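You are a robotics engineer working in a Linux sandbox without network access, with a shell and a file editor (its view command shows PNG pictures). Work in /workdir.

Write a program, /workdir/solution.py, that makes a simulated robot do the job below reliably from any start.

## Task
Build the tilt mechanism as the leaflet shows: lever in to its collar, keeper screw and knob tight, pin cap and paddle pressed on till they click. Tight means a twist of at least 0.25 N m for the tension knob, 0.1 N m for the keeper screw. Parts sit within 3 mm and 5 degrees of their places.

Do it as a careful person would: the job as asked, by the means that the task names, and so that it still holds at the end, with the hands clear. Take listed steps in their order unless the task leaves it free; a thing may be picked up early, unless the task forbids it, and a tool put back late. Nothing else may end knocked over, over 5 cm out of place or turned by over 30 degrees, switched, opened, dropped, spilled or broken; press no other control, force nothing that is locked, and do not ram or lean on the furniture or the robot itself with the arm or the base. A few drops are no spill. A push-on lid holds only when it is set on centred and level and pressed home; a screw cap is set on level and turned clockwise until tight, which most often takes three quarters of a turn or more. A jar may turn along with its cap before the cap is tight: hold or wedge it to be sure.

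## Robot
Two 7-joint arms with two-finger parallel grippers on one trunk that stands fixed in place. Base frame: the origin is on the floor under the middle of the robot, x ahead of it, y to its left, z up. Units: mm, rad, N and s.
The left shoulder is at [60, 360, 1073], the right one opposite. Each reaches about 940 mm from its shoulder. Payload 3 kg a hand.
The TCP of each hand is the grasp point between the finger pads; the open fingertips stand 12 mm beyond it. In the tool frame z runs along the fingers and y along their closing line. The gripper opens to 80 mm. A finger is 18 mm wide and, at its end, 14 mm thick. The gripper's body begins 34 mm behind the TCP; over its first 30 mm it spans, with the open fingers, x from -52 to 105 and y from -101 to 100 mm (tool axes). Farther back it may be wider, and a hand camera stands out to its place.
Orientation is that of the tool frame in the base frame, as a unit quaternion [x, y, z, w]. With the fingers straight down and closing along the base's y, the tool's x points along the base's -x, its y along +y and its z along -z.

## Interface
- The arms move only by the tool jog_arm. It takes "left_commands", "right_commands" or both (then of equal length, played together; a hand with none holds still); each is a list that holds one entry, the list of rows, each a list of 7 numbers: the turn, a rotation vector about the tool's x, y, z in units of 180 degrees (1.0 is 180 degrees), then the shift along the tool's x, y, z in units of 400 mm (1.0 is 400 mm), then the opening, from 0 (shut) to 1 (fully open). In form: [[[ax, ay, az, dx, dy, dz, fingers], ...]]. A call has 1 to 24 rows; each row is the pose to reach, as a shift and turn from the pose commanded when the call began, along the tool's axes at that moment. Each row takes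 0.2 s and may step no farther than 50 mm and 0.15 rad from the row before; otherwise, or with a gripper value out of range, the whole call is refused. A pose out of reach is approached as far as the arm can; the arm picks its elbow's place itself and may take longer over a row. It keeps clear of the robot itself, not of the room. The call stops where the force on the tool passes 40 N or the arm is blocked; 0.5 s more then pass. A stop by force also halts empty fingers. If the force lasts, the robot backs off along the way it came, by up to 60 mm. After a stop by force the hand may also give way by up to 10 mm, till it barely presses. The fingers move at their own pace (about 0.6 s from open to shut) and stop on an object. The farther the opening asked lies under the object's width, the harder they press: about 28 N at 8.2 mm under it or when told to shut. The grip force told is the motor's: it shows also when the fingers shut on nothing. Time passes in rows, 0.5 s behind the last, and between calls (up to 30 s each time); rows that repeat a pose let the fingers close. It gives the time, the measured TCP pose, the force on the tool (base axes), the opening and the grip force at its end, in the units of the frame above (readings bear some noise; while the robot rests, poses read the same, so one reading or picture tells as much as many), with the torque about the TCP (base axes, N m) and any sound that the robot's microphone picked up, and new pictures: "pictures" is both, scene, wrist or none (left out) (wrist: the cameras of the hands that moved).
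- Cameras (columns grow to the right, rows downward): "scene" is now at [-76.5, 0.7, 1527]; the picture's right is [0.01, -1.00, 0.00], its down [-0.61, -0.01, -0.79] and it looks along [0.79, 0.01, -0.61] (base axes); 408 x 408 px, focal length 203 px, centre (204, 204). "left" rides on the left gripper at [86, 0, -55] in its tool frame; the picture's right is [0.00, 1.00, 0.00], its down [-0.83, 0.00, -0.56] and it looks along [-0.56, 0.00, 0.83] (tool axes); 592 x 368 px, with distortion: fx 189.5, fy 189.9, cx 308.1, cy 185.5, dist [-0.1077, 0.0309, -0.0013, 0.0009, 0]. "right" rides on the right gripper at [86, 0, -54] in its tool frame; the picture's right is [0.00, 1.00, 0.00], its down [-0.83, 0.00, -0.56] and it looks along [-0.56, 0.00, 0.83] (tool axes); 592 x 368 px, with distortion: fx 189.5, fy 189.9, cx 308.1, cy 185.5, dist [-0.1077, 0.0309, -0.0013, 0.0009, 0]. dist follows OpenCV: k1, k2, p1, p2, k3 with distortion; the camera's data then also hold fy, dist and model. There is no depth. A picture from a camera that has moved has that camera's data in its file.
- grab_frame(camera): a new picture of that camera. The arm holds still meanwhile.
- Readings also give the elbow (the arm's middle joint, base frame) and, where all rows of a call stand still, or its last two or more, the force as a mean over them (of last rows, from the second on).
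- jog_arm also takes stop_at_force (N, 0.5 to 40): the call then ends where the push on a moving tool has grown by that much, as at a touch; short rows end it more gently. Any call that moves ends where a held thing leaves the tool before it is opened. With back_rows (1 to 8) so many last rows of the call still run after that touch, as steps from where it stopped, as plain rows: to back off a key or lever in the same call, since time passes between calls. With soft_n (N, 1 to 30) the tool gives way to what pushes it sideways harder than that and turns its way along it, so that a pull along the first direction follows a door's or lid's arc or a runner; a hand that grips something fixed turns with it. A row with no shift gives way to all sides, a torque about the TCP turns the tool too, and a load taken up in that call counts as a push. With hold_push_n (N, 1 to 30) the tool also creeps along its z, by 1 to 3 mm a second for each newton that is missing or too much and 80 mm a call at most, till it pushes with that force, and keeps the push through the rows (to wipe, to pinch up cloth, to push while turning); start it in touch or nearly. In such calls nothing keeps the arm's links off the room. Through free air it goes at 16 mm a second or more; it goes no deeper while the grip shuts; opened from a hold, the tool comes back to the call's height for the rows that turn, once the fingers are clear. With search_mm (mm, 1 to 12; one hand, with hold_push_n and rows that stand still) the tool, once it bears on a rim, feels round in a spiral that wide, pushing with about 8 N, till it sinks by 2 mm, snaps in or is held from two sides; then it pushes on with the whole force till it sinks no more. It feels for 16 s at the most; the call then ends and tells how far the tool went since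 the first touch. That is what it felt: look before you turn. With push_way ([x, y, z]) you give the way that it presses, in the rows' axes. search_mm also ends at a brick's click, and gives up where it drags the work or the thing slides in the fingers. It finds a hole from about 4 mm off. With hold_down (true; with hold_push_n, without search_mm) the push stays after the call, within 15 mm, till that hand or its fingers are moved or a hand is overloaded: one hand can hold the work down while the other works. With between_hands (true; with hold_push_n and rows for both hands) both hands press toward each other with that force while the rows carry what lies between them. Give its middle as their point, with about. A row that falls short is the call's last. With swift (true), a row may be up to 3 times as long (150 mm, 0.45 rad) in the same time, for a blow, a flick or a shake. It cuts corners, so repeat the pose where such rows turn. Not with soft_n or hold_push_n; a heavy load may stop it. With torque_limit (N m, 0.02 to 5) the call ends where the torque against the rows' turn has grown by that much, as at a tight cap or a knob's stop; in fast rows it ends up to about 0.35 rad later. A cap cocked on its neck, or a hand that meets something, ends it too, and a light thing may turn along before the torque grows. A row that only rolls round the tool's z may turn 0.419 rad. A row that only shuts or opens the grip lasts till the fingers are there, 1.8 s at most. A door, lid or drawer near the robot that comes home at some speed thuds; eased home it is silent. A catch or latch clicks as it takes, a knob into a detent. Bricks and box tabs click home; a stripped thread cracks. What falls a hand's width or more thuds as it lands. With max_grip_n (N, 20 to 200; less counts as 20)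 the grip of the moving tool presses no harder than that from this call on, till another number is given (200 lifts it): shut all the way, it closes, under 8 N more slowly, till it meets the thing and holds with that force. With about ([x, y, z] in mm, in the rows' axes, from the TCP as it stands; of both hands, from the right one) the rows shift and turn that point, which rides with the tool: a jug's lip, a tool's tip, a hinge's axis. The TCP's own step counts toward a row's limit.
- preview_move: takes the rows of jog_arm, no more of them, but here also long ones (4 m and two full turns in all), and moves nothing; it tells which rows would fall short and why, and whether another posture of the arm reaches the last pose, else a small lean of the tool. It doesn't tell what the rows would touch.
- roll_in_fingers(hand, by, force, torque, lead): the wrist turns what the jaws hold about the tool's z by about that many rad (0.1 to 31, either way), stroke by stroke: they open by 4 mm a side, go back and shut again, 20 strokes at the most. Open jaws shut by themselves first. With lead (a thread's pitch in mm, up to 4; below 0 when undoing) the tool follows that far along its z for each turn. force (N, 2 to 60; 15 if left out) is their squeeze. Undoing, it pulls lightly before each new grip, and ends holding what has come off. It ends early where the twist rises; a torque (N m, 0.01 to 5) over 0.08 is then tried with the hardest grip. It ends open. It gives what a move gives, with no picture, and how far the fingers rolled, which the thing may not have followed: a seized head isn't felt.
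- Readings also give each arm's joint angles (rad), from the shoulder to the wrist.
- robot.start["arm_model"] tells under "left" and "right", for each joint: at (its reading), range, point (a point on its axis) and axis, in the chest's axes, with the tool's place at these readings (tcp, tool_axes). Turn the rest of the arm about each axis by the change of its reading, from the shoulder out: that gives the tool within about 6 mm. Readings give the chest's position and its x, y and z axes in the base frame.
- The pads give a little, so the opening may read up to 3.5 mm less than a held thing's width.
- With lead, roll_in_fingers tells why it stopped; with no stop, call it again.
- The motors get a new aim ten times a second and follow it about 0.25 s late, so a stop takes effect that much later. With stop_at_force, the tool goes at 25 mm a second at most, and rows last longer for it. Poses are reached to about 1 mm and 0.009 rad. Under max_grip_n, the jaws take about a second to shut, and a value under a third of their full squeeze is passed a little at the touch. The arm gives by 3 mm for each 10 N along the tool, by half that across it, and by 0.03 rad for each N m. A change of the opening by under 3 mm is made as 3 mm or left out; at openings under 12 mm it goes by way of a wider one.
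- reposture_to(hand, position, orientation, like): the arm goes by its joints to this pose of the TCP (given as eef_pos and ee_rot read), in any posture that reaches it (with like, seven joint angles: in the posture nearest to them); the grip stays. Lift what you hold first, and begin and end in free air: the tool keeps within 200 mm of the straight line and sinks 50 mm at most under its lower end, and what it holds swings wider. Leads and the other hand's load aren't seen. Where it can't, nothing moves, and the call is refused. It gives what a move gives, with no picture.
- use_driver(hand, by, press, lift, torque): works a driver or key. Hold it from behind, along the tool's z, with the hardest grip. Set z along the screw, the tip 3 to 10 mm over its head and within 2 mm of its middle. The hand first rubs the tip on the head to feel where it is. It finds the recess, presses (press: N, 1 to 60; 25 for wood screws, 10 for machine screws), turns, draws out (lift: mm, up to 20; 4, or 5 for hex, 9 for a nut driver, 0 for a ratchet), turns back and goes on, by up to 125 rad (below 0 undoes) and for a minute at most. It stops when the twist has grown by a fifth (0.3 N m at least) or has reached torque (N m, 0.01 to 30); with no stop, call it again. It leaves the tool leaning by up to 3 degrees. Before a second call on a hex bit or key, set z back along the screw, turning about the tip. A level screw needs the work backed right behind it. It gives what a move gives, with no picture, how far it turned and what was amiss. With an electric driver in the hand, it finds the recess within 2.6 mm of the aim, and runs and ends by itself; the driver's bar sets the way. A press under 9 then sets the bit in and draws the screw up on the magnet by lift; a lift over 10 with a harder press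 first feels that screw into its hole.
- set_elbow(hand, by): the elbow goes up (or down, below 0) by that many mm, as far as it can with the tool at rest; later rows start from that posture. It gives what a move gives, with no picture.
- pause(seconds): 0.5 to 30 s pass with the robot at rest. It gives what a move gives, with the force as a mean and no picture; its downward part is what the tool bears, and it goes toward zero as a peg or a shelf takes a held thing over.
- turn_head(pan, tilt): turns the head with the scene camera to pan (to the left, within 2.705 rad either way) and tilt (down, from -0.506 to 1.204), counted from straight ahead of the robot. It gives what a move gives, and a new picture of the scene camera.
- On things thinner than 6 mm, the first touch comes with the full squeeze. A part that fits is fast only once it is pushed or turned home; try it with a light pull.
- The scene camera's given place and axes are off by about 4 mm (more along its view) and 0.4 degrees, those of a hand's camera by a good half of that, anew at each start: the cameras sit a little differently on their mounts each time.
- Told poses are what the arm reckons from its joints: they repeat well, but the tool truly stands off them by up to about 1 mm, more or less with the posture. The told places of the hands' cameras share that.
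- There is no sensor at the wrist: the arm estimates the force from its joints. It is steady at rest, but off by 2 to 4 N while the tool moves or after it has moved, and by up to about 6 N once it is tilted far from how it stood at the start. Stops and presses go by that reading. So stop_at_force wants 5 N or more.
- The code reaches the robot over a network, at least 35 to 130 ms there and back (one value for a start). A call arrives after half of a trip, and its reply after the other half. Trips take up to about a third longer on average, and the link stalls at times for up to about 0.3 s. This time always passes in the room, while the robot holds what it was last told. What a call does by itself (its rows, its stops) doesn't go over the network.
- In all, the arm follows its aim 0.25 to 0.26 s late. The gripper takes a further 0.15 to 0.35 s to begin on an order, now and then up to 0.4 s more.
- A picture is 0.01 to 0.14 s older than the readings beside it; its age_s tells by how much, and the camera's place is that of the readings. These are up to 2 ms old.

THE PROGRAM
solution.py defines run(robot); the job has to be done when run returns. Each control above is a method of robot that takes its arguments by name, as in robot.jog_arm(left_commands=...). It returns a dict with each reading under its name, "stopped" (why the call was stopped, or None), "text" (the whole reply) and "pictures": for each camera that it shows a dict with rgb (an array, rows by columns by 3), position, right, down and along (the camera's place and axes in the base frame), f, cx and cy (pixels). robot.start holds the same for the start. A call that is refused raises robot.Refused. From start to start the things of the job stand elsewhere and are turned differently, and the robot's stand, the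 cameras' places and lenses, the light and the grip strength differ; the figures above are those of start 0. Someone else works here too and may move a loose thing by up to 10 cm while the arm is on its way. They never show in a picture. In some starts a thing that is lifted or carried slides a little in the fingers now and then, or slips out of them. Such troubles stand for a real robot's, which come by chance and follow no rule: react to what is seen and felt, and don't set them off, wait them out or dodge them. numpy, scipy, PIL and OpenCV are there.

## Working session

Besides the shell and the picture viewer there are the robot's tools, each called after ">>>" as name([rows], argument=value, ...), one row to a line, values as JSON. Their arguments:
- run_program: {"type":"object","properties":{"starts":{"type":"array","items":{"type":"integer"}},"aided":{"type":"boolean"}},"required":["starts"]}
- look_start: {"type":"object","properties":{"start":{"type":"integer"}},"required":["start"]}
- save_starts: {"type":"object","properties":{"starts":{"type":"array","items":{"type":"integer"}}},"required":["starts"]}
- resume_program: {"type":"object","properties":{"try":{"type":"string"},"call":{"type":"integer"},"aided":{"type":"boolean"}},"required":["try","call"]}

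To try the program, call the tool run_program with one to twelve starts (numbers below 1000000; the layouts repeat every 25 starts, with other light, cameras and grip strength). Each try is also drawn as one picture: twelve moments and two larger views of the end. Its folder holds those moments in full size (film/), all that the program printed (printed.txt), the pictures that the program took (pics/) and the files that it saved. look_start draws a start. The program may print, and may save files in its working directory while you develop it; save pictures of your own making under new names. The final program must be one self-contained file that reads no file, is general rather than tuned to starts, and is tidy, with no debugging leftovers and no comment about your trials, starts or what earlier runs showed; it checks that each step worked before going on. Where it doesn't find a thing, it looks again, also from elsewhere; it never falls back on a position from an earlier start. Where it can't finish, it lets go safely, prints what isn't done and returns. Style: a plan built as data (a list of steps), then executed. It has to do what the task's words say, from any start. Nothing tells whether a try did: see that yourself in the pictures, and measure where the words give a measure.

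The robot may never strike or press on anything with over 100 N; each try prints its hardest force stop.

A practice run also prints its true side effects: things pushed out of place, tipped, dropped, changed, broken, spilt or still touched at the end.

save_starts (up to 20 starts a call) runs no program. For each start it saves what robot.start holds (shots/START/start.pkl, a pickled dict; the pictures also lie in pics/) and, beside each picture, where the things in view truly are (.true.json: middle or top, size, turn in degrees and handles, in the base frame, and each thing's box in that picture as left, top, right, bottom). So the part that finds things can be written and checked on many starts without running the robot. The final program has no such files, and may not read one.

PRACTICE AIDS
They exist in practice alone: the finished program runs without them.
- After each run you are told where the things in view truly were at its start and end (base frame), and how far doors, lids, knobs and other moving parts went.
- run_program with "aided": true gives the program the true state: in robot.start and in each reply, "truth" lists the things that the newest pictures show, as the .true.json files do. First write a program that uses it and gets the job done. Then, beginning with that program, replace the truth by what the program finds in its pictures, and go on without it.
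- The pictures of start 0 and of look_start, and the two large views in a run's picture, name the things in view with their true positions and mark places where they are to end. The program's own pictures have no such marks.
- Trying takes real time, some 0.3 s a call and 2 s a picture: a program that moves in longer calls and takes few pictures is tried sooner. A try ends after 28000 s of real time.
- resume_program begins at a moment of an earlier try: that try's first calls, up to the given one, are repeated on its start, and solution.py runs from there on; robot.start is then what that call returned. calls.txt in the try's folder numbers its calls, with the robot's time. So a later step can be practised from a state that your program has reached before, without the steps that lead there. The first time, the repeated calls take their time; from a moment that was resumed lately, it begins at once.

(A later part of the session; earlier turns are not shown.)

```bash
cd /workdir; ls; ls src dev tmp | head -100; wc -l src/*.py
```

```text
__pycache__
dev
pics
runs
shots
solution.py
src
start0
tmp
dev:
base.py
build.sh
camlib.py
col1.py
conf.py
d1.py
d2.py
dl.sh
drop.py
dry.py
dry2.py
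dryall.sh
ev_knob.py
ev_plate.py
exp1.py
exp10.py
exp11.py
exp12.py
exp2.py
exp3.py
exp4.py
exp5.py
exp6.py
exp7.py
exp8.py
exp9.py
explib.py
fitlib.py
k1.py
k2.py
k3.py
k4.py
k5.py
k6.py
kin.py
lab.py
lab_cap.py
lab_cap2.py
lab_drv.py
lab_push.py
lab_rock.py
ld.py
lg.sh
logx.py
ls.py
m_fing.py
m_parts.py
m_plate.py
mc.py
mont.py
off.py
offshot.py
res.py
rests.py
s1.py
s10.py
s11.py
s12.py
s13.py
s2.py
s3.py
s4.py
s5.py
s6.py
s7.py
s8.py
s9.py
short.sh
side.py
slips.py
sr.py
sr2.py
surv.py
t1.py
t2.py
t3.py
t4.py
t5.py
t6.py
t7.py
t8.py
table.py
tipdata.py
tr.py
view.py

src:
a_geometry.py
b_models.py
b_parts.py
c_camera.py
c_camera2.py
d_hand.py
e_bench.py
f_sight.py
g_moves.py
h_steps.py

tmp:
   244 src/a_geometry.py
   123 src/b_models.py
   151 src/b_parts.py
   184 src/c_camera.py
   228 src/c_camera2.py
   225 src/d_hand.py
   184 src/e_bench.py
   228 src/f_sight.py
   267 src/g_moves.py
   505 src/h_steps.py
  2339 total
```

```bash
cd /workdir; cat src/g_moves.py
```

```text
# ---------------------------------------------------------------- choosing grips, picking up and setting down

@dataclass(eq=False)
class Place:
    """Where a part is taken or let go."""
    pose: np.ndarray
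    shifts: np.ndarray  # from that pose to where the part comes from, in the base frame
    play: float  # how much wider than the part the fingers stand
    leans: tuple = (0,)  # how far the part may lean when it is let go, as shares of the angle at which it would fall over
    scoops: list = field(default_factory=list)  # further grips for the part as it lies here
    rated: dict = field(default_factory=dict)


@dataclass
class Move:
    cost: float
    hand: Hand
    name: str
    grip: Grip
    source: np.ndarray  # the part's pose, turned as the grip wants it
    target: Place


def on_floor(pose):
    return Place(pose, np.outer((0, 20, 50), Z), 12)


def in_seat(bench, name):
    seat, way = bench.seat(name), np.array(PARTS[name].way, float)
    return Place(seat, np.linspace(way[-1], way[0], 3) @ seat[:3, :3].T, 8)


def slid(tool, step):
    """The tool moved by as much of the step as lets the open fingers slide past what is between them."""
    return shift(step - tool[:3, 1] * (tool[:3, 1] @ step)) @ tool


def leaning(name, pose, grip, share):
    """The part tipped so that the hand stands more upright, by a share of the angle at which it would fall over."""
    corners, middle = apply(pose, SHAPES[name].corners), apply(pose, SHAPES[name].middle)
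    side, feet = unit((pose @ grip.pose)[:3, 2] * (1, 1, 0) + 1e-6 * X), corners[corners[:, 2] < corners[:, 2].min() + 1]
    edge = feet[(feet @ side).argmax()]
    degrees = share * np.clip(np.degrees(np.arctan2((edge - middle) @ side, middle[2] - edge[2])), 0, 56)
    return grounded(name, about(pose, edge, turn(np.cross(Z, side), degrees)), edge[2] + 0.22 * degrees)


def access(bench, hand, name, grip, place, cloud):
    """The cost of having a part in the grip at the place, and its pose there with the best of its turns."""
    if (hand, grip) not in place.rated:
        turned = [place.pose @ spin for spin in PARTS[name].turns]
        for share in place.leans:
            poses = [leaning(name, pose, grip, share) if share else pose for pose in turned]
            ways = [[slid(pose @ grip.pose, step) for step in place.shifts] for pose in poses]
            ways = [[way[0], way[0] @ shift(0, 0, -40), *way[1:]] for way in ways]
            slant = [grip.rough * 2 * (1 + way[0][2, 2] + 2 * abs(way[0][2, 1])) for way in ways]
            best, cost = bench.rate(hand, ways, grip.width + min(place.play, grip.play), cloud, slant)
            place.rated[hand, grip] = cost + 4 * share, None if best is None else poses[best]
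            if best is not None:
                break
    return place.rated[hand, grip]


def from_above(name, grip, place):
    """Whether the hand would come anywhere near from above."""
    return ((place.pose[2, :3] @ PARTS[name].turns[:, :3, :3]) @ grip.pose[:3, 2]).min() < 0.8 * place.leans[-1] - 0.2


def transfer(bench, hands, name, source, target, rough, cloud):
    """The cheapest move of a part from one place to another, or None."""
    best, same_side_up = None, (source.pose[2, :3] @ PARTS[name].turns[:, :3, :3] @ target.pose[2, :3]).max() > 0.8
    for grip, hand in itertools.product(sorted(PARTS[name].grips + source.scoops * int(same_side_up), key=lambda g: g.cost), hands):
        if best and best.cost < grip.cost + 1.5:
            break
        if grip.hand not in (None, hand.name):
            continue
        if grip.rough and not (rough and from_above(name, grip, source) and from_above(name, grip, target)):
            continue
        cost = grip.cost
        for place in sorted((source, target), key=lambda p: -len(p.rated)):
            cost += access(bench, hand, name, grip, place, cloud)[0] if cost < np.inf else 0
        if cost < (best.cost if best else np.inf):
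            best = Move(cost, hand, name, grip, source.rated[hand, grip][1], target)
    return best


def scoops(bench, name, cloud):
    """Rough grips on a small part from whichever side has room; it may turn as the fingers close."""
    pose, shape, hand, found = bench.poses[name], SHAPES[name], bench.left, []
    corners, cloud = apply(pose, shape.corners), cloud[norm(cloud - pose[:3, 3]) < 330]
    centre = (corners.min(0) + corners.max(0)) / 2
    for yaw, pitch, x in itertools.product(range(0, 360, 15), (0, -15, 15, -30, 30, -45), (0, 4, -4, 7, -7)):
        tool = turn(Z, yaw) @ turn(Y, pitch) @ DOWN
        across = (corners - centre) @ tool[:3, 1]
        width = np.ptp(across)
        tool = shift(centre) @ tool @ shift(x, (across.min() + across.max()) / 2, -9.6)
        rise = max(1 - bench.headroom(hand.shape(width + 8), tool), 0)
        tool = shift(0, 0, rise) @ tool
        room = min(gap(hand.shape(width + 8), shift(0, 0, up) @ tool, cloud) for up in (0, 20))
        if rise < 0.15 * np.ptp(corners[:, 2]) and room > 1 and hand.shape(width + 8).distance(apply(inv(tool), corners)).min() > 1:
            cost = 2 + abs(pitch) / 15 + abs(x) / 4 + 2 * width / shape.size.min() + 4 / (room + 1)
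            found.append(Grip(inv(pose) @ tool, width, cost, True, width - shape.size.min() / 2, 8 + 4 * (room > 4)))
    return sorted(found, key=lambda grip: grip.cost)[:80]


def free_spots(bench, name):
    """Spots that are free and away from the work; roomy, near ones on the side of the part's hand come first."""
    spots = apply(bench.board, list(itertools.product(range(-150, 61, 10), range(-550, 551, 10), [0])))
    spots[:, 2] = floor(bench.board, spots)
    radius = np.ptp(apply(resting(name, *PARTS[name].rests[0]), SHAPES[name].corners), axis=0)[:2].min() / 2
    room = np.minimum(cKDTree(bench.points(name)[:, :2]).query(spots[:, :2])[0], np.abs(beyond(bench.board, spots)) + 15) - radius
    across = np.maximum(-bench.hand_for(name).side * spots[:, 1] + spots[:, 0] - 760, 0)
    merit = np.minimum(room, 70) - 0.08 * norm(spots - bench.middle(name)) - 0.5 * across
    merit[(room < 24) | (norm(spots - (bench.board @ WORK)[:3, 3]) < 190 + radius)] = -np.inf
    for _ in range(6):
        if merit.max() > -np.inf:
            spot = spots[merit.argmax()]
            merit[norm(spots - spot) < 60] = -np.inf
            yield spot


def free_poses(bench, name, spot, rests):
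    """The poses in which a part can lie at the spot."""
    shape, cloud = SHAPES[name], bench.points(name)
    for rest in rests:
        for yaw in range(0, 1 if PARTS[name].spin < 180 and abs(rest[0]) == 90 else 360, 30):
            pose = shift(spot) @ turn(Z, yaw) @ resting(name, *rest)
            if gap(shape, pose, cloud) > 15 and np.ptp(floor(bench.board, apply(pose, shape.corners), -4)) == 0:
                yield pose


def routes(bench, name, source, onward, poses, cloud):
    """Yields the cheapest first move of the routes that stop over at one, two, three of the poses; None where there is none."""
    own, stations, goals, rough = bench.hand_for(name), [on_floor(pose) for pose in poses], [(onward, 0)], False
    while True:
        reached = {}
        for station, (goal, rest) in itertools.product(stations, goals):
            move = station not in reached and transfer(bench, [own], name, station, goal or station, rough, cloud)
            if move:
                reached[station] = move.cost + rest
        goals = [(replace(station, leans=(0, 0.5, 0.8), rated={}), rest) for station, rest in sorted(reached.items(), key=lambda r: r[1])]
        moves = ((transfer(bench, [own, own.other], name, source, goal, True, cloud), rest) for goal, rest in goals)
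        moves = itertools.islice((replace(move, cost=move.cost + rest) for move, rest in moves if move), 6)
        yield min(moves, key=lambda move: move.cost, default=None)
        stations, rough = [station for station in stations if station not in reached], True


def stopover(bench, name, onward, cloud):
    """The first of the fewest moves after which a part's own hand can take it to the onward place; or None."""
    source = replace(on_floor(bench.poses[name]), scoops=scoops(bench, name, cloud) if SHAPES[name].size.max() < 60 else [])
    for place, hands, rough in [(source, bench.hands, True)] + [(onward, [bench.hand_for(name)], False)] * bool(onward):
        if not transfer(bench, hands, name, place, place, rough, cloud):
            return None
    proper, others = ([routes(bench, name, source, onward, free_poses(bench, name, spot, rests), cloud) for spot in free_spots(bench, name)]
                      for rests in (PARTS[name].rests[:1], PARTS[name].rests))
    return next(filter(None, map(next, proper + others[:3] * 3)), None)


def pick(bench, move):
    """Looks once more from right above, takes the part and lifts it."""
    hand, name, grip = move.hand, move.name, move.grip
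    bench.park(hand.other)
    bench.travel(hand, slid(move.source @ grip.pose, 50 * Z), grip.width + grip.play)
    found = Evidence([hand.look()], bench.board, bench.things(name)).refit(name, move.source)
    if found.support < 0.1:
        hand.barred.append(move.source @ grip.pose)
        raise Trouble(f"the {name} is no longer where it was")
    bench.poses[name], tool = found.pose, found.pose @ grip.pose
    bench.homes.setdefault(name, found.pose)
    hand.feel(slid(tool, 40 * Z), slid(tool, 8 * Z), step=5)
    hand.feel(tool)
    arrived = norm(hand.pose[:3, 3] - tool[:3, 3]) < 2.5
    if arrived:
        hand.fingers(grip.squeeze)
    if not (arrived and hand.bears(grip)):
        hand.barred.append(tool)
        hand.fingers(grip.width + grip.play)
        hand.feel(slid(hand.aim, 50 * Z), force=12, step=5)
        raise Trouble(f"the {hand.name} hand did not get hold of the {name}")
    x, _, z = (inv(tool) @ hand.pose)[:3, 3]
    hand.held, hand.move, hand.grip = name, replace(move, source=found.pose), replace(grip, pose=grip.pose @ shift(x, 0, z))
    del bench.poses[name]
    hand.line(shift(0, 0, 25) @ hand.aim, step=6)
    if not hand.bears(grip):
        raise Trouble(f"the {name} did not stay in the {hand.name} hand")


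def approach(bench, hand, place):
    """Carries the load to where its way into the place begins; returns the turn that it has there."""
    cost, pose = access(bench, hand, hand.held, hand.move.grip, replace(place, rated={}), bench.cloud(hand))
    if cost == np.inf:
        raise Trouble(f"there is no room to place the {hand.held}")
    bench.travel(hand, shift(place.shifts[-1]) @ pose @ hand.grip.pose)
    return inv(place.pose) @ pose


def let_go(hand):
    hand.fingers(hand.grip.width + min(hand.grip.play, 8))
    hand.held = hand.grip = None
    hand.feel(hand.aim @ shift(0, 0, -45), force=12, step=5)


def set_down(bench, hand, place):
    name = hand.held
    spin = approach(bench, hand, replace(place, shifts=place.shifts[:2]))
    check_load(bench, hand, hand.look())
    hand.feel(shift(0, 0, -4) @ place.pose @ spin @ hand.grip.pose, force=10 if name == "plate" else 5)
    bench.poses[name] = place.pose
    let_go(hand)


def movable(bench, *but):
    return [name for name in ("stop", "housing", "cap", "spring", "sleeve", "knob", "keeper", "screw", "paddle")
            if name in bench.poses and name not in but]


def direct_move(bench, name, target, hands, gone=()):
    """The move that takes a part straight to the target if the things named in gone were away, or None."""
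    return transfer(bench, hands, name, on_floor(bench.poses[name]), replace(target, rated={}), False, bench.points(name, *gone))


def next_move(bench, name, target, hands, gone=()):
    """The move that takes a part to the target, else one that brings it to a better place first; or None."""
    loose = bench.points(name, "plate", "board", *bench.mounted, *gone)
    if target and min(gap(SHAPES[name], shift(step) @ target.pose, loose) for step in target.shifts) < 2:
        return None
    direct = target and direct_move(bench, name, target, hands, gone)
    leans = PARTS[name].rests[0] == UPRIGHT and 6 < angle(bench.poses[name][:3, 2], Z) < 45
    if direct and not leans:
        return direct
    return stopover(bench, name, target and replace(target, rated={}), bench.points(name, *gone)) or direct


def in_the_way(bench, name, target, hands, waiting, planner):
    """The part without which, and without the nearer ones, the planner finds a move; or None."""
    ends = [bench.middle(name)] + ([target.pose[:3, 3]] if target else [])
    others = sorted(movable(bench, name, *waiting), key=lambda other: norm(bench.middle(other) - ends).min())[:4]
    return next((other for i, other in enumerate(others) if planner(bench, name, target, hands, others[:i + 1])), None)


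def fetch(bench, name, target=None, waiting=()):
    """Takes a part in a grip that suits the target or, without one, some free place; returns the move.

    Where no grip does, the part or its neighbours are moved first.
    """
    for _ in range(6):
        locate(bench, name)
        hands = bench.hands if name == "plate" else [bench.hand_for(name)]
        move, blocker = next_move(bench, name, target, hands), None
        if not move or (target and move.grip.cost >= AWKWARD):
            blocker = in_the_way(bench, name, target, hands, waiting, direct_move if move else next_move)
        if blocker and (not move or next_move(bench, blocker, None, ())):
            set_aside(bench, blocker, (name, *waiting))
            continue
        if not move:
            break
        pick(bench, move)
        if not target or move.target.pose is target.pose:
            return move
        set_down(bench, move.hand, move.target)
    raise Trouble(f"there is no way to take the {name}")


def set_aside(bench, name, waiting=()):
    move = fetch(bench, name, waiting=waiting)
    set_down(bench, move.hand, move.target)
```

```bash
cd /workdir; cat src/e_bench.py; cat src/d_hand.py
```

```text
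# ---------------------------------------------------------------- the bench: where things are, and the ways between them

class Bench:
    """What is known of the table, and motions that keep clear of it."""

    def __init__(self, robot):
        self.hands = self.left, self.right = Hand(robot, "left"), Hand(robot, "right")
        self.left.other, self.right.other = self.right, self.left
        self.poses = {}  # the board and the loose things
        self.mounted = {}  # the parts on the plate, in its frame
        self.missing = {}  # where parts that are being looked for were last; the hands still keep clear of there
        self.rivals = {}  # other places at which the survey saw something like a part
        self.watcher = None  # the hand that last measured the plate
        self.homes = {}  # where things lay before they were first taken
        self.screw_tight = False

    @property
    def board(self):
        return self.poses["board"]

    def hand_for(self, name):
        if name == DRIVER and name in self.poses and self.middle(name)[1] > self.board[1, 3] + 60:
            return self.left
        return getattr(self, PARTS[name].hand)

    def pose(self, name):
        for hand in self.hands:
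            if hand.held == name:
                return hand.pose @ inv(hand.grip.pose)
        return self.poses["plate"] @ self.mounted[name] if name in self.mounted else self.poses[name]

    def middle(self, name):
        return apply(self.pose(name), SHAPES[name].middle)

    def seat(self, name):
        if name == "paddle":
            return self.pose("lever") @ inv(SEATS["lever"]) @ SEATS[name]
        return self.poses["plate"] @ SEATS[name]

    def things(self, *but):
        names = [*self.poses, *self.mounted, *(hand.held for hand in self.hands if hand.held)]
        return [(SHAPES[name], self.pose(name)) for name in names if name not in but]

    def points(self, *but):
        ghosts = [(SHAPES[name], pose) for name, pose in self.missing.items()]
        return np.vstack([apply(pose, shape.cloud) for shape, pose in self.things(*but) + ghosts])

    def cloud(self, hand, *but):
        """Points on everything that the hand must not meet."""
        other = hand.other
        arm = other.arm.links(other.joints[None])[0][:, None] + 75 * unit(np.indices((3, 3, 3)).reshape(3, -1).T - 1)
        return np.vstack([self.points(hand.held, *but), apply(other.pose, other.shape().cloud), arm.reshape(-1, 3)])

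    def headroom(self, shape, pose):
        corners = apply(pose, shape.corners)
        return (corners[:, 2] - floor(self.board, corners, 1.5)).min()

    def room(self, hand, tool, cloud):
        """The room around a hand and its load."""
        bodies = [(hand.shape(), tool)] + ([(SHAPES[hand.held], tool @ inv(hand.grip.pose))] if hand.held else [])
        return min(min(gap(*body, cloud), self.headroom(*body)) for body in bodies)

    def rate(self, hand, ways, opening, cloud, costs=0, tight=1.0):
        """The index and the cost of the best of several ways, each a list of poses of the tool."""
        shape, best, least = hand.shape(min(opening, 80)), None, np.inf
        costs = np.zeros(len(ways)) + costs
        open_ways = [i for i, way in enumerate(ways) if all(self.headroom(shape, tool) > 0.3 for tool in way)]
        if not open_ways:
            return best, least
        strain, joints = hand.arm.strain([ways[i][end] for end in (0, -1) for i in open_ways])
        costs = costs[open_ways] + strain.reshape(2, -1).max(0)
        costs += [3 * sum(apart(tool, pose) < 10 for pose in hand.barred for tool in ways[i]) for i in open_ways]
        links = hand.arm.links(joints[:len(open_ways)])
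        for k in np.argsort(costs):
            if costs[k] - 0.3 >= least:
                break
            over = links[k][links[k][:, 0] > 460]
            if (over[:, 2] < BOARD + 75).any() or norm(cloud[::3, None] - links[k][-3:]).min() < 75:
                continue
            gaps = []
            for tool in ways[open_ways[k]]:
                gaps.append(gap(shape, tool, cloud))
                if gaps[-1] < tight:
                    break
            cost = costs[k] + 4 / (min(gaps) + 1) - 0.01 * np.mean(gaps) if min(gaps) >= tight else np.inf
            if cost < least:
                best, least = open_ways[k], cost
        return best, least

    def path(self, hand, start, goal, joints, cloud):
        """Rows that rise as far as is needed to pass over things, and the last joints; None if there is no way."""
        ends = [(pose[:3, 3], self.room(hand, pose, cloud) - 1.5) for pose in (start, goal)]
        wanted = lambda pose: min(20, *(room + 0.1 * norm(pose[:3, 3] - end) for end, room in ends))
        needed = lambda pose: min(6, *(room + 0.03 * norm(pose[:3, 3] - end) - 1 for end, room in ends))
        raised = lambda pose, z: shift(0, 0, max(z - pose[2, 3], 0)) @ pose
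        least = min(start[2, 3], goal[2, 3])
        if not hand.held and norm(goal[:2, 3] - start[:2, 3]) > 60:
            least = max(least, OVERHEAD + 15)
        best, most = None, -np.inf
        for back, z in itertools.product((0, 60), least + np.arange(0, 330, 22)):
            away, near = start @ shift(0, 0, -back), goal @ shift(0, 0, -back)
            across, last = hand.sweep(raised(away, z), raised(near, z), joints)
            if last is None:
                continue
            poses = hand.route([away, raised(away, z)], 20, start=start) + across + hand.route([near, goal], 20, start=across[-1])
            spare = np.inf
            for pose in poses:
                room = self.room(hand, pose, cloud)
                spare = min(spare, room - wanted(pose)) if room >= needed(pose) else -np.inf
                if spare <= most + 1:
                    break
            else:
                best, most = (poses, last), spare
            if most >= -1:
                break
        return best

    def follow(self, hand, poses, cloud):
        """Runs through rows: quickly in the open, and slowly and by feel where they near something."""
        low = lambda pose: apply(pose, hand.shape().corners)[:, 2].min() < OVERHEAD
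        rooms = [self.room(hand, pose, cloud) for pose in [hand.aim, *poses]]
        close = [min(before, after) < 18 or (low(b) and b[2, 3] < a[2, 3] - 1)
                 for before, after, a, b in zip(rooms, rooms[1:], [hand.aim, *poses], poses)]
        for careful, run in itertools.groupby(zip(close, poses), key=lambda pair: pair[0]):
            rows = [pose for _, pose in run]
            reply = hand.rows(rows, **({"stop_at_force": min(11 + 0.7 * norm(hand.force), 26)} if careful else {}))
            if reply["stopped"] or hand.short_of(rows[-1]):
                hand.barred.append(poses[-1])
                raise Trouble(f"the {hand.name} hand did not get through: {reply['stopped'] or 'out of reach'}")

    def journey(self, hand, goal, cloud):
        """The rows to the goal, if need be by way of a step aside or of an easy posture."""
        direct = self.path(hand, hand.aim, goal, hand.joints, cloud)
        if direct:
            return direct[0]
        easy = [shift(620, self.board[1, 3] + 260 * hand.side, 1000) @ turn(Z, roll) @ DOWN for roll in (0, 90, -90)]
        for via in [shift(step) @ hand.aim for step in (-100 * X, 100 * Z)] + easy:
            first = self.path(hand, hand.aim, via, hand.joints, cloud)
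            second = first and self.path(hand, via, goal, first[1], cloud)
            if second:
                return first[0] + second[0]
        hand.barred.append(goal)
        raise Trouble(f"the {hand.name} hand has no free way")

    def travel(self, hand, goal, opening=None):
        """Goes to the goal and ends there with the given opening."""
        if hand.drift > 1.3 and not hand.held:
            self.park(hand)
        opening, cloud = hand.asked if opening is None else opening, self.cloud(hand)
        hand.fingers(min(hand.asked, opening))
        self.follow(hand, self.journey(hand, goal, cloud), cloud)
        hand.fingers(opening)

    def park(self, hand):
        """Takes a hand out of the way; one that holds the screwdriver stays over the table."""
        goal = shift(720, self.board[1, 3] + 400 * hand.side, 1030) @ DOWN if hand.held else parked(hand)
        if hand.held in (None, DRIVER) and hand.miss(goal) > 20:
            cloud = self.cloud(hand)
            self.follow(hand, self.journey(hand, goal, cloud), cloud)
        if hand.drift > 0.45 and not hand.held:
            hand.reposture(goal)

    def unwind(self, hand):
        """Gets an arm out of a posture from which it finds no way: straight up, then by its joints to where it parks."""
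        height = self.points(hand.held, "surroundings")[:, 2].max() + 170
        hand.feel(shift(0, 0, max(height - hand.aim[2, 3], 0)) @ hand.aim, force=12, step=5)
        if hand.pose[2, 3] > height - 30:
            hand.reposture(shift(250 * bool(hand.held), 0, max(height - parked(hand)[2, 3], 0)) @ parked(hand))


OVERHEAD = BOARD + 86  # no loose thing reaches above this


def parked(hand):
    return shift(470, 420 * hand.side, 1040) @ DOWN


def gap(shape, pose, cloud):
    """The room between a shape and the cloud, up to 40 mm."""
    near = apply(inv(pose), cloud)
    near = near[((near > shape.corners.min(0) - 40) & (near < shape.corners.max(0) + 40)).all(1)]
    return min(shape.distance(near).min(), 40) if len(near) else 40


# ---------------------------------------------------------------- arms

class Arm:
    """The kinematics of one arm, for many postures at once."""

    def __init__(self, model, chest):
        self.at, self.limits = np.array(model["at"]), np.array(model["range"])
        self.limits[3, 0] = max(self.limits[3, 0], 0.5)
        self.axes, self.points = unit(model["axis"]) @ chest[:3, :3].T, apply(chest, model["point"])
        self.tool = chest @ rigid(np.transpose(model["tool_axes"]), model["tcp"])
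        self.cross = np.array([np.cross(np.eye(3), axis) for axis in self.axes])

    def forward(self, joints):
        """The tool's poses, and the joints' axes and points."""
        n = len(joints)
        rotation, origin = np.tile(np.eye(3), (n, 1, 1)), np.zeros((n, 3))
        axes, points = np.zeros((n, 7, 3)), np.zeros((n, 7, 3))
        for j, k in enumerate(self.cross):
            t = (joints[:, j] - self.at[j])[:, None, None]
            axes[:, j], points[:, j] = rotation @ self.axes[j], rotation @ self.points[j] + origin
            rotation = rotation @ (np.eye(3) + np.sin(t) * k + (1 - np.cos(t)) * (k @ k))
            origin = points[:, j] - rotation @ self.points[j]
        poses = np.tile(np.eye(4), (n, 1, 1))
        poses[:, :3, :3], poses[:, :3, 3] = rotation, origin
        return poses @ self.tool, axes, points

    def solve(self, goals, seeds, rounds=30):
        """Joint angles for the goals, found from the seeds, and whether each goal is reached."""
        joints = np.array(np.broadcast_to(seeds, (len(goals), 7)), float)
        low, high = self.limits[:, 0] + 0.04, self.limits[:, 1] - 0.04
        for _ in range(rounds):
            poses, axes, points = self.forward(joints)
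            error = np.c_[(goals[:, :3, 3] - poses[:, :3, 3]) / 300,
                          np.radians(rotvec(goals[:, :3, :3] @ poses[:, :3, :3].transpose(0, 2, 1)))]
            if norm(error).max() < 1e-3:
                break
            jacobian = np.concatenate([np.cross(axes, poses[:, None, :3, 3] - points) / 300, axes], 2).transpose(0, 2, 1)
            ease = np.tile([1, 1, 0.35, 1, 1, 1, 1], (len(goals), 1))
            for _ in range(2):
                eased = (jacobian * ease[:, None]).transpose(0, 2, 1)
                step = (eased @ np.linalg.solve(jacobian @ eased + 1e-3 * np.eye(6), error[..., None]))[..., 0]
                ease = ease * ~(((joints <= low) & (step < 0)) | ((joints >= high) & (step > 0)))
            step *= np.minimum(1, 0.4 / np.maximum(np.abs(step).max(1), 1e-9))[:, None]
            joints = np.clip(joints + step, low, high)
        return joints, norm(error) < 4e-3

    def links(self, joints):
        """Points along the forearm and the wrist of each posture; the arm is about 60 mm thick around them."""
        points = self.forward(joints)[2]
        return np.stack([points[:, 3] + share * (points[:, 4] - points[:, 3]) for share in np.linspace(0.2, 1, 7)], 1)

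    def awkward(self, joints):
        room = np.minimum(joints - self.limits[:, 0], self.limits[:, 1] - joints)
        cost = (np.maximum(1 - room / 0.45, 0) ** 2).sum(1) * 4 + np.maximum(np.abs(joints[:, 2]) - 0.3, 0) * 2
        return cost + 0.1 * np.abs(joints[:, 6]) + 0.2 * np.abs(joints[:, 4]) + 0.4 * np.maximum(1.4 - joints[:, 3], 0)

    def strain(self, goals):
        """For each goal how awkward its easiest posture is (infinite if there is none), and that posture."""
        goals = np.array(goals)
        seeds = [(0.2, 0.4, 0.1, 1.6, 0, 1.1, roll) for roll in (0.4, -2.2)]
        joints, reached = self.solve(np.concatenate([goals] * len(seeds)), np.repeat(seeds, len(goals), 0))
        cost = np.where(reached, self.awkward(joints), np.inf).reshape(len(seeds), -1)
        return cost.min(0), joints.reshape(len(seeds), -1, 7)[cost.argmin(0), np.arange(len(goals))]


class Hand:
    """One arm's gripper and camera, and the plain motions."""

    shapes = {}

    def __init__(self, robot, name):
        self.robot, self.name, self.side = robot, name, 1 if name == "left" else -1
        chest = rigid(np.transpose(robot.start["chest axes"]), robot.start["chest position"])
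        self.arm = Arm(robot.start["arm_model"][name], chest)
        self.mount, self.wood = np.zeros(6), np.array([185.0, 157, 117])
        self.other = None
        self.held = self.move = self.grip = None  # the part in the fingers, the move planned for it, and the grip as measured
        self.lost = False  # whether the robot has told of a loss since the fingers last moved
        self.sounds, self.barred = [], []  # barred: poses that the hand failed to get to
        self.read(robot.start)
        self.aim, self.asked = self.pose, min(self.opening, 80)  # what the robot was last told
        self.doubt = np.zeros(2)  # the variance of the aim's place and turn, in units of that of one reading
        self.lens = inv(self.pose) @ camera_pose(robot.start["pictures"][name])

    def read(self, reply):
        self.pose = rigid(Rotation.from_quat(reply[self.name + "_ee_rot"]).as_matrix(), reply[self.name + "_eef_pos"])
        self.opening, self.joints = reply[self.name + "_opening"], np.array(reply[self.name + "_joint angles"])
        self.force, self.moment = np.array(reply[self.name + "_force"]), np.array(reply[self.name + "_moment"])

    def call(self, control, **arguments):
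        try:
            reply = getattr(self.robot, control)(**arguments)
        except self.robot.Refused as refusal:
            raise Trouble(f"the robot refused a call: {refusal}") from refusal
        self.read(reply)
        self.other.read(reply)
        self.lost |= "left the tool" in (reply["stopped"] or "")
        self.sounds += [line for line in reply["text"].splitlines() if line.startswith("heard")]
        return reply

    def work(self, control, **arguments):
        """Calls one of the controls that move the hand by themselves."""
        reply = self.call(control, hand=self.name, **arguments)
        self.aim, self.doubt = self.pose, np.ones(2)
        return reply

    @property
    def drift(self):
        """How far the upper arm has wandered round its own axis."""
        return abs(self.joints[2])

    def reposture(self, goal):
        self.work("reposture_to", position=goal[:3, 3].tolist(), like=self.arm.strain([goal])[1][0].tolist(),
                  orientation=Rotation.from_matrix(goal[:3, :3]).as_quat().tolist())

    def shape(self, opening=None):
        key = int(round(self.opening if opening is None else opening))
        if key not in self.shapes:
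            self.shapes[key] = gripper_shape(key)
            self.shapes[key].front = copy.copy(self.shapes[key])
            self.shapes[key].front.solids = self.shapes[key].solids[:5]
        return self.shapes[key]

    def look(self):
        picture = self.robot.grab_frame(camera=self.name)["pictures"][self.name]
        self.pose = camera_pose(picture) @ inv(self.lens)
        return Shot(picture, self)

    def rows(self, poses, openings=None, partner=None, **options):
        """Runs through the poses, one a row, till they are done or a call is stopped. partner: the other hand's."""
        jobs = [(self, poses, openings or [self.asked] * len(poses))]
        jobs += [(self.other, partner, [self.other.asked] * len(poses))] if partner else []
        for first in range(0, len(poses), 24):
            commands, last = {}, min(first + 24, len(poses)) - 1
            for hand, goals, widths in jobs:
                steps = [inv(hand.aim) @ goal for goal in goals[first:last + 1]]
                rows = [[*(rotvec(step) / 180), *(step[:3, 3] / 400), np.clip(width / 80, 0, 1)]
                        for step, width in zip(steps, widths[first:])]
                commands[hand.name + "_commands"] = [np.array(rows).tolist()]
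            reply = self.call("jog_arm", **commands, **options)
            row = re.search(r"row (\d+)", reply["stopped"] or "")
            for hand, goals, widths in jobs:
                hand.asked = widths[last]
                hand.track([hand.aim, *goals[first:last + 1]][:int(row[1]) + 1 if row else None], reply["stopped"])
            if reply["stopped"] or self.short_of(poses[last]):
                break
        return reply

    def track(self, poses, stopped):
        """Rows count from the commanded pose, which is not told: reckons it from the rows run and the readings."""
        a, b = poses[-2:]
        way, moved = b[:3, 3] - a[:3, 3], apart(poses[0], b)
        self.aim = blend(a, b, np.clip((self.pose - a)[:3, 3] @ way / (way @ way + 0.01), -3, 1)) if stopped else b
        self.doubt += (bool(stopped) + self.doubt[1] * (moved / 100) ** 2 + 0.02, 0.002)
        askew = norm(rotvec(inv(self.aim) @ self.pose)) > 1.5 + 3 * norm(self.moment)
        if askew or self.short_of(self.aim) or "now the measured one" in (stopped or ""):
            self.aim, self.doubt = self.pose, np.ones(2)
        elif moved > 2 and norm(self.force) < 4.5:
            gain = self.doubt / (self.doubt + 1)
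            place = blend(self.aim, self.pose, gain[0])[:3, 3]
            self.aim, self.doubt = blend(self.aim, self.pose, gain[1]), self.doubt * (1 - gain)
            self.aim[:3, 3] = place

    def route(self, goals, step=40, degrees=7.5, start=None):
        """Rows along straight lines through the goals."""
        poses, last = [], self.aim if start is None else start
        for goal in goals:
            n = max(norm(goal[:3, 3] - last[:3, 3]) / step, norm(rotvec(inv(last) @ goal)) / degrees) - 1e-6
            poses += [blend(last, goal, share) for share in np.linspace(0, 1, int(np.ceil(n)) + 1)[1:]]
            last = goal
        return poses

    def sweep(self, start, goal, joints):
        """Rows along a straight line, the wrist rolling the way that its joints allow; the last joints, or None."""
        leaning = swing(start[:3, 2], goal[:3, 2])
        lean, roll = rotvec(leaning), heading(inv(leaning @ start) @ goal)
        rolls = np.array([roll, roll - 360 * np.sign(roll)])

        def between(roll, share):
            pose = turn(lean, norm(lean) * share) @ start @ turn(Z, roll * share)
            pose[:3, 3] = start[:3, 3] + share * (goal[:3, 3] - start[:3, 3])
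            return pose

        cost, misses = np.abs(rolls) / 360, np.zeros(2)
        for share in np.linspace(0, 1, 9):
            joints, reached = self.arm.solve(np.array([between(r, share) for r in rolls]), joints, 14)
            cost, misses = cost + self.arm.awkward(joints) * (1 if share == 1 else 0.3), misses + ~reached
        best = (cost + 20 * misses).argmin()
        n = int(max(norm(goal[:3, 3] - start[:3, 3]) / 30, (norm(lean) + abs(rolls[best])) / 8)) + 1
        return [between(rolls[best], share) for share in np.linspace(0, 1, n + 1)[1:]], None if misses[best] else joints[best]

    def line(self, *goals, step=40, rest=0, **options):
        return self.rows(self.route(goals, step) + [goals[-1]] * rest or [goals[-1]], **options)

    def miss(self, goal):
        return apart(self.pose, goal)

    def short_of(self, goal):
        """Whether the tool is farther from the goal than the arm's give explains."""
        return self.miss(goal) > 5 + 0.5 * norm(self.force)

    def feel(self, *goals, force=6, step=2):
        """Goes slowly through the goals; tells whether a touch or a loss stopped it."""
        return bool(self.line(*goals, step=step, stop_at_force=force)["stopped"])

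    def rise(self, height):
        """Lifts the tool after a downward push, under which the arm has given."""
        self.aim = shift(0, 0, (self.pose - self.aim)[2, 3] - 0.3 * self.force[2]) @ self.aim
        self.line(shift(0, 0, height + 0.3 * self.force[2]) @ self.aim, step=4)

    def fingers(self, opening):
        if abs(min(opening, 80) - self.asked) > 0.5:
            self.rows([self.aim] * 3, [min(opening, 80)] * 3)
            self.lost = False

    def bears(self, grip):
        """Whether the load is still there, with the opening that the grip should have."""
        return not self.lost and max(grip.width - grip.doubt - 4.5, 0.8) < self.opening < grip.width + 3

    def pinches(self):
        """Whether anything at all is left between the fingers once they have come to rest."""
        self.rows([self.aim] * 6)
        return self.bears(self.grip) or self.opening > self.grip.squeeze + 2.5
```

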